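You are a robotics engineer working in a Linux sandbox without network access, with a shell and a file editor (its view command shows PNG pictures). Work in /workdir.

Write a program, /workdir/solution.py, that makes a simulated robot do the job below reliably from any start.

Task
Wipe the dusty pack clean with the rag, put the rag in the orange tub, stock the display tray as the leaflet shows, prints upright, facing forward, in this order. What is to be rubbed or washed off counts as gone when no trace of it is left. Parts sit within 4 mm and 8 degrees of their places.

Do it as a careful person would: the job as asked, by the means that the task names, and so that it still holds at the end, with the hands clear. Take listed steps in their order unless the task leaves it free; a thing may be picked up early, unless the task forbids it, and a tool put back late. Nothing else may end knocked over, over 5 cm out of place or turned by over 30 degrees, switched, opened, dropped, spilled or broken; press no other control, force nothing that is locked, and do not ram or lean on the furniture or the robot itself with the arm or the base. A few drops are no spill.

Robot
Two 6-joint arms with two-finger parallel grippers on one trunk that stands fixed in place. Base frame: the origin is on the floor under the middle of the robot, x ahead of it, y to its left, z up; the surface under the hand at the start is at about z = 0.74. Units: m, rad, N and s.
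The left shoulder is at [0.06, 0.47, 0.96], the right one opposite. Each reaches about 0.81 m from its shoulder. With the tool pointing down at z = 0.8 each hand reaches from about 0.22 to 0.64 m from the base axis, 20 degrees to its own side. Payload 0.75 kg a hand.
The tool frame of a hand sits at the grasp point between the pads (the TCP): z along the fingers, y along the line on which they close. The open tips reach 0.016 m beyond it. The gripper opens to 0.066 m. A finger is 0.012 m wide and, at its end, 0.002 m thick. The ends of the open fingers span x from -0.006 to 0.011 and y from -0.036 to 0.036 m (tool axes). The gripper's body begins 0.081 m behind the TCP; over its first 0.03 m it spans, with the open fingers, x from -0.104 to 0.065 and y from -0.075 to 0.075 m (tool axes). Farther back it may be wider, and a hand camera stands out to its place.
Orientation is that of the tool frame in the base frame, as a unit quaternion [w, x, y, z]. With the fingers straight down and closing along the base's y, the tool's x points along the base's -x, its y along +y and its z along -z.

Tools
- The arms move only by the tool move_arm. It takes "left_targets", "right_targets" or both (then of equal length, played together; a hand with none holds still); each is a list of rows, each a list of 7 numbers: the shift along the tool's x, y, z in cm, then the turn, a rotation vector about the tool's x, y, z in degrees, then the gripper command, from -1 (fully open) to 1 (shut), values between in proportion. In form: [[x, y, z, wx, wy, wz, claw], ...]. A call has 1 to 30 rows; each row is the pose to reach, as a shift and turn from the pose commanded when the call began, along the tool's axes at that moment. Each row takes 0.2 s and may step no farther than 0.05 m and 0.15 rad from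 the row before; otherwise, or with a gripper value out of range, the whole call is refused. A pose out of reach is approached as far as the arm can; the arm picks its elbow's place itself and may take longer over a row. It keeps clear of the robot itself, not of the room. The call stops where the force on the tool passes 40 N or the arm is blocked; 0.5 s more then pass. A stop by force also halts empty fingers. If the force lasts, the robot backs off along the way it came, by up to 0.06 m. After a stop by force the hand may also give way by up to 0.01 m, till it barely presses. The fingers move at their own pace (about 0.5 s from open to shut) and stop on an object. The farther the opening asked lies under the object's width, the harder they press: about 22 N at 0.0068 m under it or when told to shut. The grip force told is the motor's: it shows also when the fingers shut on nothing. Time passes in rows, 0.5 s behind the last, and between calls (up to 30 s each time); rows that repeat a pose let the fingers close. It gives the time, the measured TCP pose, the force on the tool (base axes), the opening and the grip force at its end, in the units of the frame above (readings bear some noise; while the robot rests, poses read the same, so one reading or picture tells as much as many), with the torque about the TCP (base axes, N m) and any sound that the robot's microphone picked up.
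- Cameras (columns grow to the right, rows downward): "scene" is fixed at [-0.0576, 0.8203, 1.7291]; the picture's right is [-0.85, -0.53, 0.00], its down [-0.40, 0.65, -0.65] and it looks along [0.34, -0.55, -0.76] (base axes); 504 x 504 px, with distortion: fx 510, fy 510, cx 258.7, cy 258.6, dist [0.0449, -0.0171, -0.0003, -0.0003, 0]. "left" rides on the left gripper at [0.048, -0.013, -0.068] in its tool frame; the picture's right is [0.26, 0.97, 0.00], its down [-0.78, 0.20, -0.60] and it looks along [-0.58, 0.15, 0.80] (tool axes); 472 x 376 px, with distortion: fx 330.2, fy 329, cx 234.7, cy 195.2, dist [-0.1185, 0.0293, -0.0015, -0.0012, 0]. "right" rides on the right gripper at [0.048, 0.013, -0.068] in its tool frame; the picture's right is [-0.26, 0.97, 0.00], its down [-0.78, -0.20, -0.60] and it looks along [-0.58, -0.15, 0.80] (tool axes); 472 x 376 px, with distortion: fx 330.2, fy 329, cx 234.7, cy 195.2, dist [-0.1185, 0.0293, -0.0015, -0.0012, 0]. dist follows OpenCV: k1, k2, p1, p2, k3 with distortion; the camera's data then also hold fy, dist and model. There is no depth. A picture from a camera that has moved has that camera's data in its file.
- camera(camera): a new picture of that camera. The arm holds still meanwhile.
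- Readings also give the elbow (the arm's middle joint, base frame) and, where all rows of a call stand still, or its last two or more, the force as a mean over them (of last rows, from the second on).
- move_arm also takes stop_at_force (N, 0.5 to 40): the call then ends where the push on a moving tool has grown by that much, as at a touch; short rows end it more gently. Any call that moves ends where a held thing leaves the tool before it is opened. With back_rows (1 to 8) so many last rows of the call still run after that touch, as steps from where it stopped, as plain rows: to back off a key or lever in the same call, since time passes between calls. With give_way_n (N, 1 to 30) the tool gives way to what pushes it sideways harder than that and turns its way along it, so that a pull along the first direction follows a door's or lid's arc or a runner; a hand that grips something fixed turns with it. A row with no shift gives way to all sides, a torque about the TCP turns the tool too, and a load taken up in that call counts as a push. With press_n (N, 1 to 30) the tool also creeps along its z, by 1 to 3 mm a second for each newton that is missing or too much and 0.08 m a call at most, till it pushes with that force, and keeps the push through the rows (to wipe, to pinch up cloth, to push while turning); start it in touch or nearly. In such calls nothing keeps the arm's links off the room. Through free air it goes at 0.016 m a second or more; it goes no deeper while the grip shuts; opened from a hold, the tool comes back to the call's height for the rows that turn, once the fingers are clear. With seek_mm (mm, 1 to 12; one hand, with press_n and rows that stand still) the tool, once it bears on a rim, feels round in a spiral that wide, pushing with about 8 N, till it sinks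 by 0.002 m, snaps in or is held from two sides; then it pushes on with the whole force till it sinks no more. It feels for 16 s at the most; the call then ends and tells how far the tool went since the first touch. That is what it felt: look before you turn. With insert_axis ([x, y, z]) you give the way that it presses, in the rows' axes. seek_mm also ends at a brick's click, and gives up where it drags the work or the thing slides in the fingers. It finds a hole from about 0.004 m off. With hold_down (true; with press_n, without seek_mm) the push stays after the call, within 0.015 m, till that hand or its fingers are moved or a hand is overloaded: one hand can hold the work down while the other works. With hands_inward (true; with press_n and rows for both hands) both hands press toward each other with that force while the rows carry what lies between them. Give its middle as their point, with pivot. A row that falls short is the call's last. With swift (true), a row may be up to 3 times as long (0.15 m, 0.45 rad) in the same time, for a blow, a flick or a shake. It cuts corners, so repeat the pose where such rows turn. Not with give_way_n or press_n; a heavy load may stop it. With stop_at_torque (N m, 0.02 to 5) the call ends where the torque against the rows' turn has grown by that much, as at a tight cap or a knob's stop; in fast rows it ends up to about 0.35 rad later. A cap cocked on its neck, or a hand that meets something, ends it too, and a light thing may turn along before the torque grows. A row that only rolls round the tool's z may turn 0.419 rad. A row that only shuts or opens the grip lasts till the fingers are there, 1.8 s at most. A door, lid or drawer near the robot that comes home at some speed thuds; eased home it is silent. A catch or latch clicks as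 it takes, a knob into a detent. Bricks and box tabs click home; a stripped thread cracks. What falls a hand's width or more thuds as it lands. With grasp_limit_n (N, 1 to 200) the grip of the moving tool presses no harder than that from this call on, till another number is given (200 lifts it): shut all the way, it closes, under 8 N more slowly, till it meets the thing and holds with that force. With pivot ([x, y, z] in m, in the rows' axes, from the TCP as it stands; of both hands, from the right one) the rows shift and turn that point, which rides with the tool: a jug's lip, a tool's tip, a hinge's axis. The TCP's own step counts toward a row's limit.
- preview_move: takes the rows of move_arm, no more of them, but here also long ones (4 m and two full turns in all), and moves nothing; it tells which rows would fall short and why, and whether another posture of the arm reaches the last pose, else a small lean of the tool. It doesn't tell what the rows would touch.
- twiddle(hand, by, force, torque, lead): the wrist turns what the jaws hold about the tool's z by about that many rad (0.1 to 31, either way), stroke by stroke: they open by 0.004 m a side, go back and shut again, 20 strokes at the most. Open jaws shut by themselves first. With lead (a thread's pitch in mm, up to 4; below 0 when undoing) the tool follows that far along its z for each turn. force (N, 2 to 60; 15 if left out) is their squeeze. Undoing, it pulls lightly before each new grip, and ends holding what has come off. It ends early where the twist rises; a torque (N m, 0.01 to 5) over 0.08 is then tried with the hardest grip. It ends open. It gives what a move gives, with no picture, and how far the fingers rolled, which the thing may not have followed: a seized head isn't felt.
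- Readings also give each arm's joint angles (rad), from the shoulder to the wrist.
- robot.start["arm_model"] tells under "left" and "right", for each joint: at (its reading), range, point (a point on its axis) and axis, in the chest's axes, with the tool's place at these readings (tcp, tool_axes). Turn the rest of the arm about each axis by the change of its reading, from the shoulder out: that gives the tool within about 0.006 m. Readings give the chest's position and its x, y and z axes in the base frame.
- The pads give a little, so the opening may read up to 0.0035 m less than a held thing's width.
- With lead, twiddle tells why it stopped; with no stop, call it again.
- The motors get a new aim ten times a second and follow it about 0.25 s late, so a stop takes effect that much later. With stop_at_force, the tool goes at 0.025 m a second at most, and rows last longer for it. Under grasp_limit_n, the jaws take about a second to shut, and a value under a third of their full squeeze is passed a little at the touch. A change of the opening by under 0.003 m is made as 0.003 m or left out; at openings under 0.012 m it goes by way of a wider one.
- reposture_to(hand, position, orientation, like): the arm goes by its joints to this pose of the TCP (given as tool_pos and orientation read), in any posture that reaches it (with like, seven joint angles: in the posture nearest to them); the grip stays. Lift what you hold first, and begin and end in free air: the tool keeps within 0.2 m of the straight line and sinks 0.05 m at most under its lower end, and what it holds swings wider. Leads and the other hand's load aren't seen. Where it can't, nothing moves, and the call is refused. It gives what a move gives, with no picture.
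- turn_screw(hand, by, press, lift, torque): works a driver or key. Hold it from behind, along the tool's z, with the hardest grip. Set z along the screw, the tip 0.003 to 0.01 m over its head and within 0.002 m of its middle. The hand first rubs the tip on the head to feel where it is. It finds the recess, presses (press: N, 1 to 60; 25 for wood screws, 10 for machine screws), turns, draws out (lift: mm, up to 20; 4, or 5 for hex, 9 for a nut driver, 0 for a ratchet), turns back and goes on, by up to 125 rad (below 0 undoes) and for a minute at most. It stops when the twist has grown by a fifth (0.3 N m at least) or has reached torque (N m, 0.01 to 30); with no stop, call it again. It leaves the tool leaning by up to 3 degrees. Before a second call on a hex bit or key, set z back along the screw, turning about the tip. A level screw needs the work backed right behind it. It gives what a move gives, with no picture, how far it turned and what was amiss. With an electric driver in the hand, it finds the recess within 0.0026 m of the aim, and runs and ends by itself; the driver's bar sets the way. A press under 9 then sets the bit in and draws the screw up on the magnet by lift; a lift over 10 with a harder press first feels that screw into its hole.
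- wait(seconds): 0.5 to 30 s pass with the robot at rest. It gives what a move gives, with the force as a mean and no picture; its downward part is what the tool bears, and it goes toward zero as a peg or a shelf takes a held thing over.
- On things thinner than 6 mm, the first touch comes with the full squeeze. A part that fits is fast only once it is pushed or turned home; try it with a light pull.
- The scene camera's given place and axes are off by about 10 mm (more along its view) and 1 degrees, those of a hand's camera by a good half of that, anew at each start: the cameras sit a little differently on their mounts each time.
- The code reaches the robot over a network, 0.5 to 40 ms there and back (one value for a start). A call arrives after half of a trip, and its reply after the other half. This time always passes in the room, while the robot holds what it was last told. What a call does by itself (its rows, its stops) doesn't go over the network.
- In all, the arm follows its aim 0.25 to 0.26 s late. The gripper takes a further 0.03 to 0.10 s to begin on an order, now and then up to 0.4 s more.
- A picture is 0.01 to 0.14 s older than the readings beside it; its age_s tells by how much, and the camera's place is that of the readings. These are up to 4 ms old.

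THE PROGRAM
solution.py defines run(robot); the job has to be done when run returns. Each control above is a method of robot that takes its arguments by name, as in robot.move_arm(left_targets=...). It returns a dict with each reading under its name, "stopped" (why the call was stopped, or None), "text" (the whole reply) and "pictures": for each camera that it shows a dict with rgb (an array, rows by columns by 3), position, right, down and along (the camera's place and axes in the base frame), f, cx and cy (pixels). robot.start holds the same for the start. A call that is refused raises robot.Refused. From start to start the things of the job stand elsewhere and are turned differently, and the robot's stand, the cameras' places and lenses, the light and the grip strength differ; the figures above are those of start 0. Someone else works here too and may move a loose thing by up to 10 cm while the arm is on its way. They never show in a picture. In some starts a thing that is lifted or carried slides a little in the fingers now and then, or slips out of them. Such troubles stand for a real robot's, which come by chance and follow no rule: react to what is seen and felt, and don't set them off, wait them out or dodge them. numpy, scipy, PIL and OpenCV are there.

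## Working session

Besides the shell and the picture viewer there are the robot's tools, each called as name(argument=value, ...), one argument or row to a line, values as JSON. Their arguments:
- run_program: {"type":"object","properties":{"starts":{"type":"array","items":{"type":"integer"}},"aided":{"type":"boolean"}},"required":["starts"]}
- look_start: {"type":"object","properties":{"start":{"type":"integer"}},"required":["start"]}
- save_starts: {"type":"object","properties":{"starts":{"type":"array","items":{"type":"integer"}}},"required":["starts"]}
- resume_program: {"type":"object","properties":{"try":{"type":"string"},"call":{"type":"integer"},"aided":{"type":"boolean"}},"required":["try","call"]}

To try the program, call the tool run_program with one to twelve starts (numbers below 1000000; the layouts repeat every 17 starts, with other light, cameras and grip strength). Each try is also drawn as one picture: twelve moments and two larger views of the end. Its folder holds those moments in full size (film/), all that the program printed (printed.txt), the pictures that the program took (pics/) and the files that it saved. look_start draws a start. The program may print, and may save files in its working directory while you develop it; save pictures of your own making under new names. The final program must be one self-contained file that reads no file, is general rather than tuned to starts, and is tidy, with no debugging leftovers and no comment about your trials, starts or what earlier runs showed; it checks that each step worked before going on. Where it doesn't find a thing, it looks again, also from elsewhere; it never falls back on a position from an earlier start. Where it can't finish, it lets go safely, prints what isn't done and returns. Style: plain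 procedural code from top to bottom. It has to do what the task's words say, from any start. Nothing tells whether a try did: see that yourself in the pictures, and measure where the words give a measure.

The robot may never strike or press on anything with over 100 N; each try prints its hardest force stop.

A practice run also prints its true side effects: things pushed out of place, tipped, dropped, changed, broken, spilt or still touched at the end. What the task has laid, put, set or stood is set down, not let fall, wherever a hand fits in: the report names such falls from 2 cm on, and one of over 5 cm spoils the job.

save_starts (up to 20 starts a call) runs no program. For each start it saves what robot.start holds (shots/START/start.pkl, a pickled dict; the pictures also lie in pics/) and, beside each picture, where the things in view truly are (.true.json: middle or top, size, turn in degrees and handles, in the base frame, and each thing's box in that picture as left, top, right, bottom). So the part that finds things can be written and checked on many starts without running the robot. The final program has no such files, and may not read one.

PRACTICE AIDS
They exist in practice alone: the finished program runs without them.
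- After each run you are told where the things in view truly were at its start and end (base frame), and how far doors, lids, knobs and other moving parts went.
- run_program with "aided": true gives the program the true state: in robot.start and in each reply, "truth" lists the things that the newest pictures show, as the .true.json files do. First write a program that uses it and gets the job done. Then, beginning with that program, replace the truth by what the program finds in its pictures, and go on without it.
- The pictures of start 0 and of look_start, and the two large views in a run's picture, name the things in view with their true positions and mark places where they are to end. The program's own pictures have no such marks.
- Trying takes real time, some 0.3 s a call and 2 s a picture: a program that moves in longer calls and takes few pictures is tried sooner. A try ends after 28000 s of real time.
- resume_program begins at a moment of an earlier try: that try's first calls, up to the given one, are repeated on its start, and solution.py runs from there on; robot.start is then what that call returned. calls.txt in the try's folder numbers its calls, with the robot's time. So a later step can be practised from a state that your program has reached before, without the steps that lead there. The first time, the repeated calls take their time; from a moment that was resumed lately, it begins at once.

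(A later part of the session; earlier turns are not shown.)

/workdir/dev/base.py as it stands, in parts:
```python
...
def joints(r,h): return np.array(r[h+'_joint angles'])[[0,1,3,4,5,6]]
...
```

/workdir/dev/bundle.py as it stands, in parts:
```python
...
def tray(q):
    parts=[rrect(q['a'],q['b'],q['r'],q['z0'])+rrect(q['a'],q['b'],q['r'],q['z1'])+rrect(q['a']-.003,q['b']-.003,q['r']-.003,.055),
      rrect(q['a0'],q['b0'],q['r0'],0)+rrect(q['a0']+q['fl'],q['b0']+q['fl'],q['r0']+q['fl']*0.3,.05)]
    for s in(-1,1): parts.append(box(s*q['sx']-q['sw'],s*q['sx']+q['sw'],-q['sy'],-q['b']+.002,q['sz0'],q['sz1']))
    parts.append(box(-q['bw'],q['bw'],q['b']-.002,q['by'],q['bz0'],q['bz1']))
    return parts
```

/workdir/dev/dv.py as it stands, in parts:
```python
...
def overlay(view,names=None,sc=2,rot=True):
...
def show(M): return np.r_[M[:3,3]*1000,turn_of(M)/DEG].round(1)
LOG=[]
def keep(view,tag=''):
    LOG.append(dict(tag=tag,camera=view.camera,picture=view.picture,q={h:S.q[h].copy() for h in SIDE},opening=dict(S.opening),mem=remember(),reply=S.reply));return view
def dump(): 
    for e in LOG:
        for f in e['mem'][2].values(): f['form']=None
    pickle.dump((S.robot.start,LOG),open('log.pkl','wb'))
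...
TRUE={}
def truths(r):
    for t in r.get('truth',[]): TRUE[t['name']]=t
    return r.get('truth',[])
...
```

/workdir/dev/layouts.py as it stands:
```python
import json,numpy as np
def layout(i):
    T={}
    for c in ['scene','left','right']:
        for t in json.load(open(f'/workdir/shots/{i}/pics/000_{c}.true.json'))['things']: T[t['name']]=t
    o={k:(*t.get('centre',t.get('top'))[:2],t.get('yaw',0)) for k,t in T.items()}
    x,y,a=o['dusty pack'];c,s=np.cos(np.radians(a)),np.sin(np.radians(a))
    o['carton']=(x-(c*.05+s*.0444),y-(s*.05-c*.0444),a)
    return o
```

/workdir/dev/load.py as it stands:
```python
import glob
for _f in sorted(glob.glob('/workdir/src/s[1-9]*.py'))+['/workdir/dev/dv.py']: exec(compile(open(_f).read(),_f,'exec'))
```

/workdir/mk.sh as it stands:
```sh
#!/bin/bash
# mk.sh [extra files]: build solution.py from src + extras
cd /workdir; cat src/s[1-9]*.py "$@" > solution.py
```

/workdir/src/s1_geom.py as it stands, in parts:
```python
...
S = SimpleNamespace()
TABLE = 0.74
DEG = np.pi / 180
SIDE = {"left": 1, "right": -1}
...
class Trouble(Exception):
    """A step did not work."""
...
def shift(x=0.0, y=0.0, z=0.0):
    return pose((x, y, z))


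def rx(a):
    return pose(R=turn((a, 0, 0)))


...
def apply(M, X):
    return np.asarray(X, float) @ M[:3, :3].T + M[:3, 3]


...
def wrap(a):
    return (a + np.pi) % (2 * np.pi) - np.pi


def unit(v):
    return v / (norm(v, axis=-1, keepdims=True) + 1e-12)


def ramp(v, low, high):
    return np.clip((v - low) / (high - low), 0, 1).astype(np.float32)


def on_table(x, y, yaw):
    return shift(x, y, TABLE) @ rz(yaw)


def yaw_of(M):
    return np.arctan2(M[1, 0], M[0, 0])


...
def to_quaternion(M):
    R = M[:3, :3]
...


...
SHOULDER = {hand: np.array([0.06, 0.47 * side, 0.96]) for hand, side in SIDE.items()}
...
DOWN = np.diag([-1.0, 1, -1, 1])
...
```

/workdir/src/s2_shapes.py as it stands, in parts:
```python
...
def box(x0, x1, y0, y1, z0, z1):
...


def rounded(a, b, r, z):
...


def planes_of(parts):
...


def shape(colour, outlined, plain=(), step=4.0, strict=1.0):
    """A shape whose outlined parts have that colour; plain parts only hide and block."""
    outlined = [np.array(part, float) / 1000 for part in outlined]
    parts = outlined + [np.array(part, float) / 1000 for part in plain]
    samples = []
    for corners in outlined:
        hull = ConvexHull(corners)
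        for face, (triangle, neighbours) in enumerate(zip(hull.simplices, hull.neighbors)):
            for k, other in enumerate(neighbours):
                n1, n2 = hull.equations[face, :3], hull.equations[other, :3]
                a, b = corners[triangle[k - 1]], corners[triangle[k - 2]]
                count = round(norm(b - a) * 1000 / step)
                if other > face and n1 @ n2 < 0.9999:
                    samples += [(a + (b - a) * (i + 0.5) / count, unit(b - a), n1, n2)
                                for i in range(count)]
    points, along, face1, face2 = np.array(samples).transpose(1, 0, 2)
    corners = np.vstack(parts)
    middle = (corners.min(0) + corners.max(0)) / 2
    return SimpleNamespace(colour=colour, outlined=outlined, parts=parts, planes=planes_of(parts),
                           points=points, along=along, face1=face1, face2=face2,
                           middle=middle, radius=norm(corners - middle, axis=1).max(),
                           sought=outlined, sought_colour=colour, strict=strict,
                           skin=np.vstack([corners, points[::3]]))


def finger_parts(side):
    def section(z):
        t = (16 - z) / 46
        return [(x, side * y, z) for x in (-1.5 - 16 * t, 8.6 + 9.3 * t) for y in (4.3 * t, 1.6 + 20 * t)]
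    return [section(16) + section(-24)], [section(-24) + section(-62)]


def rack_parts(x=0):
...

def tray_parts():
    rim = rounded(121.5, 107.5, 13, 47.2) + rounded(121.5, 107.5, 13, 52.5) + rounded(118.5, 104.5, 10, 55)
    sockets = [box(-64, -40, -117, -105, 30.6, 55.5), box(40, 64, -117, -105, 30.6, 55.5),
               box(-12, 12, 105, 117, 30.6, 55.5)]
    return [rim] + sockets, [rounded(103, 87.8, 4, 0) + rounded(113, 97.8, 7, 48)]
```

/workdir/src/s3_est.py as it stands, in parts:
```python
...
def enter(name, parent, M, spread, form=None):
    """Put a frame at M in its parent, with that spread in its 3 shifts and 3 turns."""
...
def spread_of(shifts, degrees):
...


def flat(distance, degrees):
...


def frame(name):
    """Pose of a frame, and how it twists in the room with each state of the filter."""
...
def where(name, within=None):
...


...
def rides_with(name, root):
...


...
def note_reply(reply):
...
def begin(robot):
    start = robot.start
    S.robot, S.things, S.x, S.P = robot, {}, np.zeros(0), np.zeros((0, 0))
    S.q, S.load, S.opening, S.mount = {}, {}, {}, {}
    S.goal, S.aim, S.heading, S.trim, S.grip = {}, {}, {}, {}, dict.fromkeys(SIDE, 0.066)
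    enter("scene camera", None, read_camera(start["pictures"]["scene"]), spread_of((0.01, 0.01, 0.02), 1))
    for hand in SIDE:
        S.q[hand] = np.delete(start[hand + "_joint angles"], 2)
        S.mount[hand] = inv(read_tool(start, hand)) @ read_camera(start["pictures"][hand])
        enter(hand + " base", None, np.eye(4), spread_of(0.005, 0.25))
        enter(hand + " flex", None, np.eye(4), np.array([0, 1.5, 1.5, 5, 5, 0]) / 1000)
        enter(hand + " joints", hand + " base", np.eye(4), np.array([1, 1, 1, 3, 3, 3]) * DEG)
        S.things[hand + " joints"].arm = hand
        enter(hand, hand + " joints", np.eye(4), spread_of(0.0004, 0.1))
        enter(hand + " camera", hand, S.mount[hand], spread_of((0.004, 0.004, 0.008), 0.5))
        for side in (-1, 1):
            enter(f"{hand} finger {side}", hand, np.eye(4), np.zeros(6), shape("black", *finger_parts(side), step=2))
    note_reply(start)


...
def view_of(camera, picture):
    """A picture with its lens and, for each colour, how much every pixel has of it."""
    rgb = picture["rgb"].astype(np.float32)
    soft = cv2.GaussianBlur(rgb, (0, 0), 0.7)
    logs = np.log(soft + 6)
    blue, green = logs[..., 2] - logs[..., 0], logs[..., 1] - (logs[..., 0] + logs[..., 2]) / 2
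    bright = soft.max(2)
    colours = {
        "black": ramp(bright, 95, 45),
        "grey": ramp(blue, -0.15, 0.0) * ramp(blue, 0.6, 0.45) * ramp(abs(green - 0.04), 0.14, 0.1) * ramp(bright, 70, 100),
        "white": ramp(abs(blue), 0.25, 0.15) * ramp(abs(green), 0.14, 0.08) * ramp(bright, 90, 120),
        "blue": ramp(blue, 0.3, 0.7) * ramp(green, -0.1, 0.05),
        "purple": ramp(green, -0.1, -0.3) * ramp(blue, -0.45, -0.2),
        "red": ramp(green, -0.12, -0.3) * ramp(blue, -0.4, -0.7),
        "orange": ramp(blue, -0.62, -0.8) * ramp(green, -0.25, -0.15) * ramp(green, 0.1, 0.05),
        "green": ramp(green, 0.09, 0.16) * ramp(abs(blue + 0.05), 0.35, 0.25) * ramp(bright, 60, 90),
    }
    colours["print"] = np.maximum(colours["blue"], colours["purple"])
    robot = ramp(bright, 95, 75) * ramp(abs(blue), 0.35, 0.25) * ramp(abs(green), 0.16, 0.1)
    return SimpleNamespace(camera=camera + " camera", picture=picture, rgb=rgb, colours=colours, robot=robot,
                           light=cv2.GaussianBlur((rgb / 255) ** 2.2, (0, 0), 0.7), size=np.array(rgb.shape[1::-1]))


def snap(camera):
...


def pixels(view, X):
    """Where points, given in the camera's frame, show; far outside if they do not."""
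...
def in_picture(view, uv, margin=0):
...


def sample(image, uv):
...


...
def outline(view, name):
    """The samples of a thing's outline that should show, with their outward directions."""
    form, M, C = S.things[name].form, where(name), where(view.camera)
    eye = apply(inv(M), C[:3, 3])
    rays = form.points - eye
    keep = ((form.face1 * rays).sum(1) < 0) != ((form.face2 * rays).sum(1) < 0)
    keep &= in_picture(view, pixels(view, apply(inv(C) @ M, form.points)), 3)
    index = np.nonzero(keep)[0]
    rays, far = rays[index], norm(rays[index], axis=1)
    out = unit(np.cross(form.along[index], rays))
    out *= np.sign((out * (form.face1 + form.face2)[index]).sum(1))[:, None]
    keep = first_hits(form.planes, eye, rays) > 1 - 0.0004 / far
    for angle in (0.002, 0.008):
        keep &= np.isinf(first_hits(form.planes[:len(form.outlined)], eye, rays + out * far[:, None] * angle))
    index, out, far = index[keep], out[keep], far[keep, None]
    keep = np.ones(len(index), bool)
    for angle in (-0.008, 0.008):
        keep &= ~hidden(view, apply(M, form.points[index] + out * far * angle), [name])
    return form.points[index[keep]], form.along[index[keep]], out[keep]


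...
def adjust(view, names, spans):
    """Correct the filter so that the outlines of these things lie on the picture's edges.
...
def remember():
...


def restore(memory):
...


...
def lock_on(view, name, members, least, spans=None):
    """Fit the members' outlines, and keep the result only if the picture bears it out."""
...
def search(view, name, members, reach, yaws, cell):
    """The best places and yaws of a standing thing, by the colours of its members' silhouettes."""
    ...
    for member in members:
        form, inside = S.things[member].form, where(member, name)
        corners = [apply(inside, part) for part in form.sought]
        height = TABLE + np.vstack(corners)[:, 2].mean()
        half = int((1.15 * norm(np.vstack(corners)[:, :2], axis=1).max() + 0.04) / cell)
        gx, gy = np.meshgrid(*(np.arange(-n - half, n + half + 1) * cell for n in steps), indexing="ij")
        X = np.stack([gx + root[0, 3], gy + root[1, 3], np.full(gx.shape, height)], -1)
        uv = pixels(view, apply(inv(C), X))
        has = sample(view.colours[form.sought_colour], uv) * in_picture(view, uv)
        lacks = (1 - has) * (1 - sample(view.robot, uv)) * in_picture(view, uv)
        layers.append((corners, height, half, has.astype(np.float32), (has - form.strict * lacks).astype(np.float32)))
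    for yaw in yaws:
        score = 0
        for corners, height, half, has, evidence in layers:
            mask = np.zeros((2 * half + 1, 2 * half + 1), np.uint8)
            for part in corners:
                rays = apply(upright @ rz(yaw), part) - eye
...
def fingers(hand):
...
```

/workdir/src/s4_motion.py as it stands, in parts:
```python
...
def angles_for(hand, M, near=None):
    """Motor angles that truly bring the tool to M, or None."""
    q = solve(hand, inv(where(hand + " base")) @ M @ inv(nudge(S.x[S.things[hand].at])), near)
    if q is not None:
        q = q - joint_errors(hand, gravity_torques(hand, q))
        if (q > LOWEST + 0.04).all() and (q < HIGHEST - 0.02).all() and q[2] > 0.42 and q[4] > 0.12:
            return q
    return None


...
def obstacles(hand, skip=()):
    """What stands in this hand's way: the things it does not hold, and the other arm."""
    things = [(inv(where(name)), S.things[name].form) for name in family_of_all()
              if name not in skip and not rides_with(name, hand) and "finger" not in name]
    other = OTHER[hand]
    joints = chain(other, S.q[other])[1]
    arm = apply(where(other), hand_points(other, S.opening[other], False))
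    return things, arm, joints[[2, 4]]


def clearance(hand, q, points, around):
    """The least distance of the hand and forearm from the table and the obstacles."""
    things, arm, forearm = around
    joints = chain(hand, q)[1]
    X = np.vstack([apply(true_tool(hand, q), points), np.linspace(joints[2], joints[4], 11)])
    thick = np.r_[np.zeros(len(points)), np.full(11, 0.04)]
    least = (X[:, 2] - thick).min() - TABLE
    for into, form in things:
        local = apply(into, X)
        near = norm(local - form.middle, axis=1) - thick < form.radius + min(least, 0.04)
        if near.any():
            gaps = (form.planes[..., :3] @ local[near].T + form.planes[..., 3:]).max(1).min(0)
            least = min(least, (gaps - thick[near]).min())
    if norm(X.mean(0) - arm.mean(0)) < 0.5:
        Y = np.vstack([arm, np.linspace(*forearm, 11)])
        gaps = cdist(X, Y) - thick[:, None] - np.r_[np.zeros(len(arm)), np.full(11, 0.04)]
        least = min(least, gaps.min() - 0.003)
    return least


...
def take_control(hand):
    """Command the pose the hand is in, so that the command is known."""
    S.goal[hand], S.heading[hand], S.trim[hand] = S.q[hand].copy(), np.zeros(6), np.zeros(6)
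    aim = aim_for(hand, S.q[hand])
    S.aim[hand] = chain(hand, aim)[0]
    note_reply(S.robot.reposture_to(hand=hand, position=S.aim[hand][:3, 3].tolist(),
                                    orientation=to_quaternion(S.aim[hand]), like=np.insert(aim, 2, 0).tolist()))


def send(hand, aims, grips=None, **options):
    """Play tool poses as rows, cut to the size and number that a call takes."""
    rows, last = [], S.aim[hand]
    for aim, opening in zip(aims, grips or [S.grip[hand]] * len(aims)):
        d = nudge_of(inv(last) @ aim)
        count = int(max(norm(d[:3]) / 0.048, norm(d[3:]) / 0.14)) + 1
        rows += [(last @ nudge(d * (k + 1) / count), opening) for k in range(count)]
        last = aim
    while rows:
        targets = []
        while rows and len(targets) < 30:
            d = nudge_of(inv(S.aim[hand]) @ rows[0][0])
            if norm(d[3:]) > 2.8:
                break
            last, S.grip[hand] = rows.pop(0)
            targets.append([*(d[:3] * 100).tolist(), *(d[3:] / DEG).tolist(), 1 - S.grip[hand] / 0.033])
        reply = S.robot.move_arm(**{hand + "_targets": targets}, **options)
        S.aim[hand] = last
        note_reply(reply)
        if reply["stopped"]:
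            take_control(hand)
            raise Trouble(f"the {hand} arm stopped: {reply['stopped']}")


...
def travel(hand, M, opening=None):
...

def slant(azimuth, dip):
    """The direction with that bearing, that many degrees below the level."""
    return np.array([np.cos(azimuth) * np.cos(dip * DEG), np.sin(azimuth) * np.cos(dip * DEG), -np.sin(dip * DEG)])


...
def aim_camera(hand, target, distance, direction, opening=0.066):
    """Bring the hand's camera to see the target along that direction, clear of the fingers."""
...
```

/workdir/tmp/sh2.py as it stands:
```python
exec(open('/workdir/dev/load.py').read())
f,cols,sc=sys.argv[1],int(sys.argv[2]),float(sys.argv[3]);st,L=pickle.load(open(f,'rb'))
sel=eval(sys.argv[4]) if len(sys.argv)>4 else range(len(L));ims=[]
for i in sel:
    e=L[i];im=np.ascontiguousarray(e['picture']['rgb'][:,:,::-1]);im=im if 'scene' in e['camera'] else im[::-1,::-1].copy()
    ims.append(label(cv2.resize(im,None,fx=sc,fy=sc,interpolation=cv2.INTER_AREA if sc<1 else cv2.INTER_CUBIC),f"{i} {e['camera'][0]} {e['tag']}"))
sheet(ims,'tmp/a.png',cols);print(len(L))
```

View /workdir/tmp/a.png

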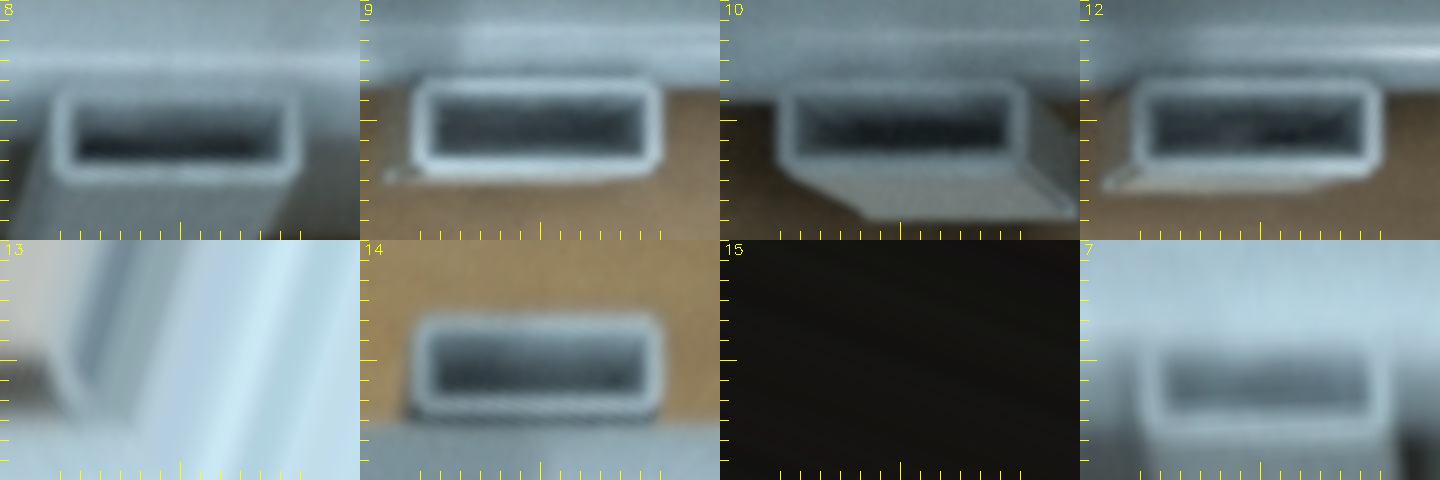

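```bash
cd /workdir
python3 - <<'E'
import re
s=open('/workdir/src/s2_shapes.py').read()
i=s.index('def shape(');j=s.index('def finger_parts')
s=s[:i]+'''def shape(colour, outlined, plain=(), step=4.0, **traits):
    """A shape whose outlined parts have that colour; plain parts only hide and block.

    A search looks for its sought parts; how strict it is tells what a gap in them costs."""
    traits = {"sought": outlined, "strict": 1.0, "front_only": False, "solid": [*outlined, *plain], **traits}
    outlined, plain, sought, solid = ([np.array(part, float) / 1000 for part in parts]
                                      for parts in (outlined, plain, traits.pop("sought"), traits.pop("solid")))
    points, along, face1, face2 = edge_samples(outlined, step / 1000)
    corners = np.vstack(solid)
    middle = (corners.min(0) + corners.max(0)) / 2
    return SimpleNamespace(colour=colour, outlined=outlined, planes=planes_of(outlined + plain), sought=sought,
                           points=points, along=along, face1=face1, face2=face2, solid=planes_of(solid),
                           middle=middle, radius=norm(corners - middle, axis=1).max(),
                           skin=np.vstack([corners, edge_samples(solid, 0.015)[0]]), **traits)


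def edge_samples(parts, step):
    """Points along the parts' edges, with each edge's direction and the normals of its two faces."""
    samples = []
    for corners in parts:
        hull = ConvexHull(corners)
        for face, (triangle, neighbours) in enumerate(zip(hull.simplices, hull.neighbors)):
            for k, other in enumerate(neighbours):
                n1, n2 = hull.equations[face, :3], hull.equations[other, :3]
                a, b = corners[triangle[k - 1]], corners[triangle[k - 2]]
                count = round(norm(b - a) / step)
                if other > face and n1 @ n2 < 0.9999:
                    samples += [(a + (b - a) * (i + 0.5) / count, unit(b - a), n1, n2) for i in range(count)]
    return np.reshape(samples, (-1, 4, 3)).transpose(1, 0, 2)


'''+s[j:]
i=s.index('def tray_parts')
s=s[:i]+'''SOCKETS = {"purple ticket": (-52, -112.6), "blue ticket": (52, -112.6), "sign": (0, 112.6)}


def tray_parts():
    rim = rounded(121.5, 107.5, 13, 47.2) + rounded(121.5, 107.5, 13, 52.5) + rounded(118.5, 104.5, 10, 55)
    sockets = [box(x - 12.2, x + 12.2, y - 4.5, y + 4.5, 30.6, 54.6) for x, y in SOCKETS.values()]
    return [rim] + sockets, [rounded(103, 87.8, 4, 0) + rounded(113, 97.8, 7, 48)]


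def pack_shape():
    """A pillow pack, known by the stripes on its two seals and the band across its front."""
    prints = []
    for z, wave in ((58.8, (-1.2, 0.6, -0.1, 1.6, 1.3, 0.3)), (-58.8, (-0.9,) * 6)):
        for k, y in enumerate(wave):
            prints.append([(13.87 * k - 31.9 + dx - 0.564 * dz, y + dy, z + dz)
                           for dx in (-3.9, 3.9) for dy in (-0.3, 0.3) for dz in (-3.9, 3.9)])
    band = ((-43, -1.9), (-30, -6.3), (-15, -6.1), (15, -6.1), (30, -6.3), (43, -1.9))
    for ends in zip(band, band[1:]):
        prints.append([(x, y + dy, z + x / 8) for x, y in ends for dy in (0, 0.5) for z in (-16.9, 9.2)])
    crackers = [(r * np.cos(t), y, r * np.sin(t)) for t in np.arange(8) * np.pi / 4
                for r, y in ((40, -1), (40, 3), (26, -6), (26, 7))]
    pillow = box(-43, 43, -1, 1, -62, 62) + box(-28, 28, -9, 9, -38, 38)
    return shape("print", prints, [crackers], 5, sought=[box(-43, 43, -1.5, 1.5, 54, 63)], strict=0,
                 front_only=True, solid=[pillow])


def card_shape(colour, half_width, bottom, top):
    """A sign or a ticket: a plate on a flat stem."""
    return shape(colour, [box(-half_width, half_width, -1.5, 1.5, bottom, top), box(-9, 9, -1.5, 1.5, 0, bottom)],
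                 step=3, strict=0.3)


def leaflet_shape():
    sheet = [(x, y + dy, z) for x in (-210, 210) for dy in (0, 2) for y, z in ((0, 0), (134, 265))]
    return shape("white", [sheet], step=12, strict=0.4, solid=[sheet + box(-210, 210, 130, 134, 0, 2)])


def stand_shape():
    """The robot's own stand and the feet of its arms, in the base frame."""
    feet = [[(60 + 78 * np.cos(t), y + 78 * np.sin(t), z) for t in np.arange(8) * np.pi / 4 for z in (835, 990)]
            for y in (-470, 470)]
    return shape(None, [], [box(-200, 172, -620, 620, 600, 835)] + feet)
'''
open('/workdir/src/s2_shapes.py','w').write(s)

s=open('/workdir/src/s3_est.py').read()
s=s.replace('''    keep &= in_picture(view, pixels(view, apply(inv(C) @ M, form.points)), 3)
''','''    keep &= in_picture(view, pixels(view, apply(inv(C) @ M, form.points)), 3)
    if form.front_only:
        keep &= unit(rays)[:, 1] > 0.15
''')
s=s.replace("view.colours[form.sought_colour]","view.colours[form.colour]")
s=s.replace('''ramp(green, -0.12, -0.3) * ramp(blue, -0.4, -0.7),''','''np.maximum(ramp(green, -0.12, -0.3), ramp(green, 0.25, 0.35)) * ramp(blue, -0.4, -0.7),''')
s=s.replace('''S.goal, S.aim, S.heading, S.trim, S.grip = {}, {}, {}, {}, dict.fromkeys(SIDE, 0.066)''','''S.goal, S.aim, S.heading, S.trim, S.grip, S.adrift = {}, {}, {}, {}, dict.fromkeys(SIDE, 0.066), set()
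    enter("stand", None, np.eye(4), np.zeros(6), stand_shape())''')
open('/workdir/src/s3_est.py','w').write(s)

s=open('/workdir/src/s4_motion.py').read()
s=s.replace('''    return things, arm, joints[[2, 4]]''','''    return things, arm, np.vstack([np.linspace(joints[0], joints[2], 9), np.linspace(joints[2], joints[4], 11)])''')
s=s.replace("things, arm, forearm = around","things, arm, links = around")
s=s.replace("gaps = (form.planes[..., :3] @ local[near].T + form.planes[..., 3:]).max(1).min(0)","gaps = (form.solid[..., :3] @ local[near].T + form.solid[..., 3:]).max(1).min(0)")
s=s.replace('''    if norm(X.mean(0) - arm.mean(0)) < 0.5:
        Y = np.vstack([arm, np.linspace(*forearm, 11)])
        gaps = cdist(X, Y) - thick[:, None] - np.r_[np.zeros(len(arm)), np.full(11, 0.04)]
        least = min(least, gaps.min() - 0.003)
    return least''','''    least = min(least, (cdist(X, links).min(1) - thick).min() - 0.04,
                cdist(X[:-11], np.linspace(joints[0], joints[2], 7)).min() - 0.05)
    if norm(X.mean(0) - arm.mean(0)) < 0.5:
        least = min(least, (cdist(X, arm).min(1) - thick).min() - 0.003)
    return least''')
s=s.replace('''    note_reply(S.robot.reposture_to(hand=hand, position=S.aim[hand][:3, 3].tolist(),
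                                    orientation=to_quaternion(S.aim[hand]), like=np.insert(aim, 2, 0).tolist()))
''','''    try:
        note_reply(S.robot.reposture_to(hand=hand, position=S.aim[hand][:3, 3].tolist(),
                                        orientation=to_quaternion(S.aim[hand]), like=np.insert(aim, 2, 0).tolist()))
        S.adrift.discard(hand)
    except S.robot.Refused:
        S.adrift.add(hand)
''')
s=s.replace('''        if reply["stopped"]:
            take_control(hand)
            raise Trouble(f"the {hand} arm stopped: {reply['stopped']}")
''','''        if reply["stopped"] or "out of reach" in reply["text"]:
            take_control(hand)
            raise Trouble(f"the {hand} arm stopped: {reply['stopped'] or 'out of reach'}")
    if hand in S.adrift:
        take_control(hand)
''')
s=s.replace("and q[2] > 0.42 and","and 0.42 < q[2] < 2.85 and")
open('/workdir/src/s4_motion.py','w').write(s)
E
cat > src/s5_find.py <<'E'


# ---------------------------------------------------------------- finding the things

ANY_YAW, FACING = np.arange(0, 360, 7.5), np.arange(-135, -44, 3)
STANDING = {  # the hand that looks, from how far, yaws to try, turns that look alike, outline samples needed
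    "tray": ("right", 0.33, ANY_YAW, (0, 90, 180, 270), 100),
    "blue rack": ("right", 0.28, ANY_YAW, (0, 180), 70),
    "purple rack": ("right", 0.28, ANY_YAW, (0, 180), 70),
    "block": ("right", 0.3, FACING, (0,), 25),
    "carton": ("left", 0.26, FACING, (0,), 60),
    "tub": ("left", 0.28, ANY_YAW[:12], (0,), 60),
}
PACKS = [f"pack {k}" for k in range(8)]
CARDS = {"sign": ("red", 90, 65, 100, 150), "purple ticket": ("purple", -100, 28, 25, 60),
         "blue ticket": ("blue", -20, 28, 25, 60)}
TABLE_MIDDLE, TABLE_HALF = (0.5, -0.1), (0.32, 0.62)


def slot(k, x=0.0):
    """How a pack rests in the k-th slot from the front of a rack, or of the carton's lane at x."""
    return shift(x, 0.036 * k - 0.0444, 0.064) @ rx(-15 * DEG)


def list_things():
    """Enter every thing of the job with its shape, none of them found yet."""
    holders = [box(x - 12, x + 12, -4, 4, 12, 33) for _, x, *_ in CARDS.values()]
    forms = {"tray": shape("grey", *tray_parts()), "leaflet": leaflet_shape(),
             "blue rack": shape("blue", rack_parts()), "purple rack": shape("purple", rack_parts()),
             "block": shape(None, [], [box(-120, 120, -30, 30, 0, 12)] + holders),
             "carton": shape(None, [], rack_parts(-50) + rack_parts(50)),
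             "tub": shape("orange", [rounded(77.5, 77.5, 17.7, 0) + rounded(79.2, 79.2, 17.7, 37)])}
    for name, form in forms.items():
        enter(name, None, on_table(*TABLE_MIDDLE, 0), np.zeros(6), form)
    for k, name in enumerate(PACKS):
        enter(name, "carton", slot(k % 4, 0.05 if k > 3 else -0.05),
              spread_of((0.001, 0.0007, 0.0003), (1, 0.3, 0.5)), pack_shape())
    for name, (colour, x, *size) in CARDS.items():
        enter(name, "block", shift(x / 1000, 0, 0.015), spread_of(0.0004, (1.5, 0.7, 1)), card_shape(colour, *size))
    for name in forms:
        mark(name, False)


def mark(root, known):
    for name, thing in S.things.items():
        if rides_with(name, root):
            thing.known = known


def members(root):
    """The parts of a thing, itself among them, whose outlines can be fitted."""
    return [name for name, thing in S.things.items() if rides_with(name, root) and thing.form and thing.form.outlined]


def put(name, x, y, yaw, spread):
    enter(name, None, on_table(x, y, yaw), spread)
    mark(name, True)


def middle_of(name):
    return np.mean([apply(where(member), S.things[member].form.middle) for member in members(name)], 0)


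def guess(view, name, reach, yaws):
    """Move a lost thing to its likeliest place in this view; gives how likely that is."""
    score, x, y, yaw = search(view, name, members(name), reach, yaws * DEG, 0.006)[0]
    if score > 0.12:
        put(name, x, y, yaw, flat(0.03, 10))
        mark(name, False)
    return score


def acquire(view, name, reach=0.15):
    """Seek a thing round its supposed place, and fit each of the poses that look alike."""
    _, _, yaws, alike, least = STANDING[name]
    _, x, y, yaw = search(view, name, members(name), reach, yaws * DEG, 0.003)[0]
    memory, fits = remember(), []
    shifts = (0, -0.006, 0.006) if name == "carton" else (0,)
    for turned, aside in [(turned, aside) for turned in alike for aside in shifts]:
        put(name, x + aside * np.cos(yaw), y + aside * np.sin(yaw), yaw + turned * DEG, flat(0.04, 20))
        spans = [5, 5, 4, 4, 3, 3, 3] if name == "carton" else [14, 14, 10, 10, 7, 7, 5, 5, 3, 3, 3]
        fits.append((lock_on(view, name, members(name), least, spans), remember()))
        restore(memory)
    score, fitted = max(fits, key=lambda fit: fit[0])
    if score:
        restore(fitted)
    return score


def look(hand, name, turned=0, dip=62, farther=1.0, target=None):
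    """Aim a hand's camera at a thing, about along its bearing from the shoulder, and take a picture."""
    target = middle_of(name) if target is None else target
    bearing = np.arctan2(*(target - SHOULDER[hand])[1::-1])
    if name == "carton":
        bearing, dip = -0.2, dip - 12
    distance = STANDING[name][1] * farther if name in STANDING else 0.28 * farther
    for more, steeper, scale in ((0, 0, 1), (0, -14, 1.1), (0, 15, 1), (25, -5, 1.1), (-25, -5, 1.1), (0, 27, 1.2), (0, -22, 1.4)):
        if aim_camera(hand, target, distance * scale, slant(bearing + (turned + more) * DEG, dip + steeper)):
            break
    return snap(hand)


def find(name):
    """Find a standing thing afresh: where it was last seen, by the scene camera, or by sweeping the table."""
    hand, _, yaws, _, _ = STANDING[name]
    side = SIDE[hand]
    sweep = [(0.45, 0.3 * side), (0.5, 0.02 * side), (0.6, 0.45 * side), (0.3, 0.45 * side), (0.62, 0.2 * side)]
    for hint in ["last seen", "scene"] + sweep:
        mark(name, False)
        if hint != "last seen":
            put(name, *TABLE_MIDDLE, 0, flat(0.1, 30))
            mark(name, False)
            view = snap("scene") if hint == "scene" else look(hand, name, 0, 70, 1.35, np.array([*hint, TABLE]))
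            if guess(view, name, TABLE_HALF, yaws) < 0.12:
                continue
        for turned in (0, -30, 30):
            view = look(hand, name, turned)
            if acquire(view, name):
                return view
            if guess(view, name, 0.2, yaws) < 0.12:
                break
    raise Trouble(f"the {name} is nowhere to be seen")
E
cat > tmp/v5.py <<'E'
exec(open('/workdir/dev/load.py').read());exec(open('dev/layouts.py').read())
ims=[]
for i in range(17):
    st=pickle.load(open(f'shots/{i}/start.pkl','rb'));begin(SimpleNamespace(start=st));list_things();v=view_of('scene',st['pictures']['scene']);o=layout(i);out=[];t0=time.time()
    for n,k in (('tray','display tray'),('blue rack',0),('purple rack',0),('block','blue price ticket'),('carton',0),('tub',0),('leaflet',0)):
        sc=guess(v,n,TABLE_HALF,STANDING[n][2] if n in STANDING else FACING[::2]);M=where('blue ticket' if n=='block' else n);t=o.get(k or n)
        out.append(f"{n[:4]} {sc:.2f} "+(f"{norm(M[:2,3]-t[:2])*1000:3.0f} {wrap(yaw_of(M)-t[2]*DEG)/DEG:4.0f}" if t else f"({M[0,3]:.2f},{M[1,3]:.2f},{yaw_of(M)/DEG:.0f})"))
    print(i,' | '.join(out),f'{time.time()-t0:.1f}')
    mark('leaflet',True);ims.append(cv2.resize(overlay(v,['leaflet'],1),None,fx=.55,fy=.55))
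sheet(ims,'tmp/a.png',6)
E
python3 tmp/v5.py
```

```text
0 tray 0.62  17 -179 | blue 0.53  10 -180 | purp 0.25  15   -3 | bloc 0.14 388   26 | cart 0.11 278   88 | tub -0.06 (0.50,-0.10,0) | leaf 0.25 (0.30,-0.05,-51) 0.7
1 tray 0.85  19   -4 | blue 0.48  11   -4 | purp 0.47  14    6 | bloc 0.07 316   90 | cart 0.21 115   -2 | tub 0.80  12  175 | leaf 0.65 (0.71,-0.08,-93) 0.6
2 tray 0.76  23    0 | blue 0.56  14  177 | purp 0.63  13    5 | bloc 0.00 332   86 | cart 0.07 319   91 | tub 0.81  19   86 | leaf 0.75 (0.65,0.04,-87) 0.7
3 tray 0.79   8    0 | blue 0.33  15 -179 | purp 0.72   1    3 | bloc 0.10 385   80 | cart 0.16  89    5 | tub 0.76  12   98 | leaf 0.78 (0.70,-0.14,-93) 0.7
4 tray 0.91  27    0 | blue 0.61  48  178 | purp 0.33  49   -4 | bloc 0.13 413   -2 | cart 0.10 261   96 | tub 0.31  20   95 | leaf 0.76 (0.76,-0.20,-93) 0.6
5 tray 0.78  23   -1 | blue 0.66  22 -180 | purp 0.85  30  177 | bloc 0.00 232   78 | cart 0.12 385   90 | tub 0.04 509   99 | leaf 0.68 (0.76,0.11,-99) 0.8
6 tray 0.52  39 -179 | blue 0.38  41  170 | purp 0.48  51    0 | bloc 0.14 251   -6 | cart 0.09 321   91 | tub 0.76  37   99 | leaf 0.77 (0.72,-0.11,-87) 0.7
7 tray 0.95  29    0 | blue 0.57  19   -5 | purp 0.65  18   -2 | bloc 0.00 280   90 | cart 0.25  86    0 | tub 0.48  62   90 | leaf 0.65 (0.81,-0.07,-81) 0.7
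8 tray 0.85  58    0 | blue 0.69  49  177 | purp 0.75  60   -4 | bloc 0.01 339  103 | cart 0.12 265   86 | tub 0.71  48  100 | leaf 0.78 (0.67,-0.12,-93) 0.6
9 tray 0.73  39   -1 | blue 0.40  39    6 | purp 0.84  36   -7 | bloc 0.00 390   84 | cart 0.09 223   90 | tub 0.56  21  178 | leaf 0.76 (0.67,-0.11,-87) 0.7
10 tray 0.89  21   -2 | blue 0.61  30  174 | purp 0.16  28    2 | bloc 0.07 411   80 | cart 0.08 220   83 | tub 0.25 (0.33,0.24,0) | leaf 0.80 (0.70,-0.29,-87) 0.7
11 tray 0.53 285  165 | blue 0.30  61  124 | purp 0.68  35    5 | bloc 0.01 221   80 | cart 0.17 120    1 | tub 0.36  23  175 | leaf 0.74 (0.78,0.09,-93) 0.7
12 tray 0.42  33  176 | blue 0.26  44  174 | purp 0.33  52    7 | bloc 0.07 295   80 | cart 0.13  71    3 | tub 0.65  32  179 | leaf 0.80 (0.68,-0.23,-87) 0.7
13 tray 0.80  11    0 | blue 0.31  22 -167 | purp 0.18  16   -6 | bloc 0.16 243  -59 | cart 0.10 302   93 | tub 0.10 (0.50,-0.10,0) | leaf 0.73 (0.75,-0.11,-87) 0.7
14 tray 0.84  16    3 | blue 0.61  14 -178 | purp 0.68  15   -1 | bloc 0.00 315   99 | cart 0.15  85   -1 | tub 0.83  35   94 | leaf 0.65 (0.62,-0.15,-87) 0.7
15 tray 0.47  12    1 | blue 0.51  25 -180 | purp 0.82  19    2 | bloc 0.04 360   70 | cart 0.16  61    4 | tub 0.42  10   93 | leaf 0.64 (0.79,-0.07,-87) 0.6
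16 tray 0.90  16    0 | blue 0.60  19 -179 | purp 0.77   7   -1 | bloc 0.00 202  100 | cart 0.21  95   -4 | tub 0.56  30   93 | leaf 0.69 (0.82,0.04,-87) 0.6
```

```bash
cd /workdir; cat > tmp/v6.py <<'E'
exec(open('/workdir/dev/load.py').read());exec(open('dev/layouts.py').read())
import glob
for i in range(17):
    st=pickle.load(open(f'shots/{i}/start.pkl','rb'));begin(SimpleNamespace(start=st));list_things();v=view_of('scene',st['pictures']['scene']);o=layout(i)
    if i: guess(v,'leaflet',TABLE_HALF,FACING[::2])
    else: put('leaflet',.67,-.02,-90*DEG,flat(0,0))
    def col(X):
        uv=pixels(v,apply(inv(where(v.camera)),X));c=sample(v.rgb,uv[None])[0][in_picture(v,uv)];c=c[c.max(1)>=np.median(c.max(1))];l=np.log(np.median(c,0)+6);return f"{l[2]-l[0]:5.2f} {l[1]-(l[0]+l[2])/2:5.2f} {np.median(c.max(1)):3.0f}"
    g=np.random.default_rng(0).random((400,2))
    t=o['display tray']
    print(i,'leaf',col(apply(where('leaflet'),np.c_[g[:,0]*.36-.18,g[:,1]*.134,g[:,1]*.265])),'tray',col(apply(on_table(t[0],t[1],t[2]*DEG),np.c_[g*.16-.08,0*g[:,0]+.02])),'wood',col(np.c_[g*(.3,.4)+(.35,-.65),0*g[:,0]+.74]))
E
python3 tmp/v6.py
```

```text
0 leaf -0.20 -0.00 213 tray -0.01  0.02 181 wood -0.64  0.07 184
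1 leaf -0.07  0.01 184 tray  0.14  0.04 163 wood -0.50  0.08 167
2 leaf -0.11  0.02 210 tray  0.09  0.05 180 wood -0.55  0.09 195
3 leaf -0.09  0.02 208 tray  0.12  0.04 201 wood -0.23  0.06 141
4 leaf -0.01  0.01 183 tray  0.19  0.04 179 wood -0.30  0.03 141
5 leaf -0.12  0.01 192 tray  0.07  0.04 181 wood -0.53  0.07 171
6 leaf -0.06  0.00 217 tray  0.14  0.05 146 wood -0.48  0.06 190
7 leaf -0.07  0.03 175 tray  0.14  0.05 200 wood -0.48  0.08 165
8 leaf -0.02  0.01 208 tray  0.17  0.04 222 wood -0.38  0.05 177
9 leaf -0.11  0.01 231 tray  0.09  0.04 198 wood -0.56  0.08 193
10 leaf -0.08  0.01 208 tray  0.11  0.04 194 wood -0.45  0.08 165
11 leaf  0.02  0.03 196 tray  0.24  0.06 146 wood -0.25  0.12 148
12 leaf -0.07  0.04 221 tray  0.12  0.06 188 wood -0.24  0.05 155
13 leaf -0.12  0.04 211 tray  0.07  0.07 208 wood -0.51  0.09 172
14 leaf -0.07  0.02 169 tray  0.13  0.04 161 wood -0.54  0.09 148
15 leaf -0.02  0.02 189 tray  0.18  0.05 154 wood -0.44  0.08 162
16 leaf -0.12  0.01 179 tray  0.08  0.04 172 wood -0.57  0.07 168
```

```bash
cd /workdir; python3 - <<'E'
s=open('src/s3_est.py').read()
s=s.replace('ramp(abs(blue), 0.25, 0.15) * ramp(abs(green), 0.14, 0.08)','ramp(abs(blue + 0.09), 0.25, 0.17) * ramp(abs(green), 0.14, 0.08)')
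open('src/s3_est.py','w').write(s)
s=open('src/s4_motion.py').read()
s=s.replace("    least = (X[:, 2] - thick).min() - TABLE\n","    least = (X[:, 2] - thick).min() - S.floor\n")
s=s.replace('''def slant(''','''def park(hand):
    travel(hand, shift(0.33, 0.47 * SIDE[hand], 1.06) @ DOWN)


def slant(''')
open('src/s4_motion.py','w').write(s)
s=open('src/s3_est.py').read()
s=s.replace('''    S.q, S.load, S.opening, S.mount = {}, {}, {}, {}''','''    S.q, S.load, S.opening, S.mount, S.floor = {}, {}, {}, {}, TABLE''')
open('src/s3_est.py','w').write(s)
s=open('src/s5_find.py').read()
i=s.index('def find(name)')
s=s[:i]+'''def find(name, seen_before=True):
    """Find a standing thing afresh: where it was last seen, by the scene camera, or by sweeping the table."""
    hand, _, yaws, _, _ = STANDING[name]
    hints = ["last seen"] * seen_before + ["scene"] * (name not in ("block", "carton")) + SWEEP[hand]
    S.floor = TABLE + 0.15
    try:
        for hint in hints:
            mark(name, False)
            if hint != "last seen":
                put(name, *(TABLE_MIDDLE if hint == "scene" else hint), 0, flat(0.1, 30))
                mark(name, False)
                view = snap("scene") if hint == "scene" else look(hand, name, 0, 66, 1.3, np.array([*hint, 0.8]))
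                if guess(view, name, TABLE_HALF if hint == "scene" else 0.3, yaws) < LIKELY:
                    continue
            for turned in (0, -30, 30):
                view = look(hand, name, turned)
                if acquire(view, name):
                    return study(view, [name])
                if guess(view, name, 0.2, yaws) < LIKELY:
                    break
    finally:
        S.floor = TABLE + 0.15 * (not all(S.things[other].known for other in STANDING))
    raise Trouble(f"the {name} is nowhere to be seen")


def study(view, skip=()):
    """Fit all standing things that show; gives the names of those that fit."""
    return [name for name in STANDING if name in skip or (S.things[name].known and S.things[name].parent is None
            and lock_on(view, name, members(name), STANDING[name][4] / 2))]


def check(name, hand=None, turned=0, dip=62):
    """Look at a standing thing, and find it again if it is no longer where it was."""
    view = look(hand or STANDING[name][0], name, turned, dip)
    if lock_on(view, name, members(name), STANDING[name][4] / 2):
        study(view, [name])
    else:
        find(name)


def find_leaflet(view):
    mark("leaflet", guess(view, "leaflet", TABLE_HALF, FACING) > 0.4)


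def survey(start):
    """Learn how cameras and joints are off, and where everything stands."""
    list_things()
    S.floor = TABLE + 0.15
    find_leaflet(view_of("scene", start["pictures"]["scene"]))
    for hand in SIDE:
        adjust(view_of(hand, start["pictures"][hand]), fingers(hand), [40, 40, 30, 20, 14, 10, 6, 4, 3, 3])
        take_control(hand)
    for hand in SIDE:
        park(hand)
    for name in STANDING:
        find(name, False)
        check(name, turned=35, dip=50)
    park("right")
    for turned, dip in ((0, 55), (-35, 48), (30, 48)):
        check("tray", "left", turned, dip)
    park("left")
    view = snap("scene")
    if study(view):
        find_leaflet(view)
'''
s=s.replace('''TABLE_MIDDLE, TABLE_HALF = (0.5, -0.1), (0.32, 0.62)
''','''TABLE_MIDDLE, TABLE_HALF = (0.5, -0.1), (0.32, 0.62)
SWEEP = {"left": [(0.54, 0.2), (0.35, 0.3), (0.6, 0.42), (0.5, 0.0)],
         "right": [(0.35, -0.38), (0.48, -0.12), (0.56, -0.4), (0.45, -0.62), (0.33, -0.15)]}
LIKELY = 0.12
''').replace("if score > 0.12:","if score > LIKELY:")
open('src/s5_find.py','w').write(s)
E
cat > dev/hook.py <<'E'

# dev: log every picture, dump at exit
_snap=snap
def snap(camera):
    v=_snap(camera)
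    if LOG: LOG[-1]['after']=LOG[-1].get('after') or None
    keep(v,sys._getframe(1).f_code.co_name+'<'+sys._getframe(2).f_code.co_name);return v
_lock=lock_on
def lock_on(view,name,mem,least,spans=None):
    r=_lock(view,name,mem,least,spans)
    if LOG and LOG[-1]['picture'] is view.picture:
        LOG[-1].setdefault('locks',[]).append((name,round(r)))
        if r: LOG[-1]['mem']=remember()
    return r
TN={'tray':'display tray','blue rack':0,'purple rack':0,'tub':0,'sign':'red sign','blue ticket':'blue price ticket','purple ticket':'purple price ticket'}
def errors(tag=''):
    r=S.robot.camera(camera='scene');T=truths(r);out=[]
    for n,k in TN.items():
        if (k or n) in TRUE:
            M=where(n);t=TRUE[k or n];c=apply(M,(0,0,{'sign':.075}.get(n,.03)));out.append(f"{n[:8]} {((c[:2]-t.get('centre',t.get('top'))[:2])*1000).round()} {wrap(yaw_of(M)-t['yaw']*DEG)/DEG:.0f}")
    P=np.array([t['centre'] for t in T if 'pack' in t['name']])
    if len(P): out.append('packs '+str([round(norm(P-where(p)[:3,3],axis=1).min()*1000) for p in PACKS]))
    print(tag,f"t={S.reply['t']:.0f} n={len(LOG)} cpu={time.process_time():.0f}",' | '.join(out))
E
cat > tmp/e8.py <<'E'

def run(robot):
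    try:
        begin(robot);truths(robot.start);survey(robot.start);errors();print('leaflet',show(where('leaflet')))
    finally:
        print([(e['tag'][5:10],e.get('locks')) for e in LOG if not any(r for _,r in e.get('locks',[]))]);dump()
E
./mk.sh dev/dv.py dev/hook.py tmp/e8.py
```

```text
(no output)
```

run_program(
  starts=[0,11],
  aided=true,
)

```text
start 0: the program crashed; ended at 57 s after 37 calls; force stops 0; side effects: none; picture: runs/011_start0/film.png
truly, at the start (base frame, m): dusty pack middle [0.465, 0.126, 0.804], turned -88.0 degrees; display tray middle [0.436, -0.083, 0.767], turned -83.0 degrees; purple rack middle [0.475, -0.573, 0.767], turned -155.0 degrees; new sweet cracker pack middle [0.497, 0.227, 0.804], turned -88.0 degrees; new sweet cracker pack middle [0.533, 0.228, 0.804], turned -88.0 degrees; new sweet cracker pack middle [0.573, 0.13, 0.804], turned -88.0 degrees; purple price ticket middle [0.318, -0.274, 0.785], turned -104.0 degrees; blue rack middle [0.49, -0.313, 0.767], turned -105.0 degrees; new salted cracker pack middle [0.461, 0.226, 0.804], turned -88.0 degrees; new salted cracker pack middle [0.501, 0.127, 0.804], turned -88.0 degrees; new salted cracker pack middle [0.537, 0.128, 0.804], turned -88.0 degrees; new salted cracker pack middle [0.569, 0.23, 0.804], turned -88.0 degrees; blue price ticket middle [0.299, -0.351, 0.785], turned -104.0 degrees; red sign middle [0.274, -0.459, 0.83], turned -104.0 degrees; teal tray middle [0.402, 0.78, 0.757], turned -90.0 degrees; ticket block middle [0.294, -0.371, 0.757], turned -104.0 degrees
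truly, at the end (base frame, m): rag middle [0.282, 0.112, 0.752], its own corners [[0.368, 0.166, 0.747], [0.309, 0.109, 0.743], [0.225, 0.022, 0.743], [0.238, 0.169, 0.743]], 50% lying open; dusty pack middle [0.465, 0.126, 0.804], turned -88.0 degrees; tub top [0.311, 0.27, 0.744], turned -92.0 degrees; display tray middle [0.436, -0.083, 0.767], turned -83.0 degrees; purple rack middle [0.475, -0.573, 0.767], turned -155.0 degrees; new sweet cracker pack middle [0.497, 0.227, 0.804], turned -88.0 degrees; new sweet cracker pack middle [0.533, 0.228, 0.804], turned -88.0 degrees; new sweet cracker pack middle [0.573, 0.13, 0.804], turned -88.0 degrees; purple price ticket middle [0.318, -0.274, 0.785], turned -104.0 degrees; blue rack middle [0.49, -0.313, 0.767], turned -105.0 degrees; new salted cracker pack middle [0.461, 0.226, 0.804], turned -88.0 degrees; new salted cracker pack middle [0.501, 0.127, 0.804], turned -88.0 degrees; new salted cracker pack middle [0.537, 0.128, 0.804], turned -88.0 degrees; new salted cracker pack middle [0.569, 0.23, 0.804], turned -88.0 degrees; blue price ticket middle [0.299, -0.351, 0.785], turned -104.0 degrees; red sign middle [0.274, -0.459, 0.83], turned -104.0 degrees
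[('surve', None), ('surve', None), ('find', [('blue rack', 0), ('blue rack', 0)]), ('check', [('blue rack', 0)]), ('find', [('blue rack', 0), ('blue rack', 0)]), ('surve', None), ('find', None), ('find', None), ('find', None), ('find', None), ('find', [('block', 0)]), ('find', None)]
Traceback (most recent call last):
  File "solution.py", line 1175, in run
    begin(robot);truths(robot.start);survey(robot.start);errors();print('leaflet',show(where('leaflet')))
                                     ~~~~~~^^^^^^^^^^^^^
  File "solution.py", line 1068, in survey
    find(name, False)
    ~~~~^^^^^^^^^^^^^
  File "solution.py", line 1035, in find
    raise Trouble(f"the {name} is nowhere to be seen")
<run_path>.Trouble: the block is nowhere to be seen

start 11: the program crashed; ended at 58 s after 33 calls; force stops 0; side effects: none; picture: runs/011_start11/film.png
truly, at the start (base frame, m): rag middle [0.382, 0.212, 0.752], its own corners [[0.468, 0.266, 0.747], [0.409, 0.209, 0.743], [0.325, 0.122, 0.743], [0.338, 0.269, 0.743]], 50% lying open; dusty pack middle [0.565, 0.222, 0.804], turned -85.0 degrees; tub top [0.414, 0.431, 0.744], turned -93.0 degrees; display tray middle [0.56, -0.012, 0.767], turned -90.0 degrees; purple rack middle [0.637, -0.413, 0.767], turned -27.0 degrees; new sweet cracker pack middle [0.593, 0.325, 0.804], turned -85.0 degrees; new sweet cracker pack middle [0.629, 0.327, 0.804], turned -85.0 degrees; new sweet cracker pack middle [0.673, 0.231, 0.804], turned -85.0 degrees; purple price ticket middle [0.38, -0.226, 0.785], turned -80.0 degrees; blue rack middle [0.659, -0.233, 0.767], turned -102.0 degrees; new salted cracker pack middle [0.557, 0.322, 0.804], turned -85.0 degrees; new salted cracker pack middle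 [0.601, 0.225, 0.804], turned -85.0 degrees; new salted cracker pack middle [0.637, 0.228, 0.804], turned -85.0 degrees; new salted cracker pack middle [0.665, 0.33, 0.804], turned -85.0 degrees; blue price ticket middle [0.394, -0.304, 0.785], turned -80.0 degrees; orange tub middle [0.414, 0.431, 0.76], turned -93.0 degrees
truly, at the end (base frame, m): rag middle [0.382, 0.212, 0.752], its own corners [[0.468, 0.266, 0.747], [0.409, 0.209, 0.743], [0.325, 0.122, 0.743], [0.338, 0.269, 0.743]], 50% lying open; dusty pack middle [0.565, 0.222, 0.804], turned -85.0 degrees; tub top [0.414, 0.431, 0.744], turned -93.0 degrees; display tray middle [0.56, -0.012, 0.767], turned -90.0 degrees; purple rack middle [0.637, -0.413, 0.767], turned -27.0 degrees; new sweet cracker pack middle [0.593, 0.325, 0.804], turned -85.0 degrees; new sweet cracker pack middle [0.629, 0.327, 0.804], turned -85.0 degrees; new sweet cracker pack middle [0.673, 0.231, 0.804], turned -85.0 degrees; purple price ticket middle [0.38, -0.226, 0.785], turned -80.0 degrees; blue rack middle [0.659, -0.233, 0.767], turned -102.0 degrees; new salted cracker pack middle [0.557, 0.322, 0.804], turned -85.0 degrees; new salted cracker pack middle [0.601, 0.225, 0.804], turned -85.0 degrees; new salted cracker pack middle [0.637, 0.228, 0.804], turned -85.0 degrees; new salted cracker pack middle [0.665, 0.33, 0.804], turned -85.0 degrees; blue price ticket middle [0.394, -0.304, 0.785], turned -80.0 degrees; red sign middle [0.415, -0.412, 0.83], turned -80.0 degrees
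[('surve', None), ('surve', None), ('check', [('blue rack', 0)]), ('find', [('blue rack', 0), ('blue rack', 0)]), ('surve', None), ('find', None), ('find', None), ('find', None), ('find', None), ('find', None)]
Traceback (most recent call last):
  File "solution.py", line 1175, in run
    begin(robot);truths(robot.start);survey(robot.start);errors();print('leaflet',show(where('leaflet')))
                                     ~~~~~~^^^^^^^^^^^^^
  File "solution.py", line 1068, in survey
    find(name, False)
    ~~~~^^^^^^^^^^^^^
  File "solution.py", line 1035, in find
    raise Trouble(f"the {name} is nowhere to be seen")
<run_path>.Trouble: the block is nowhere to be seen
```

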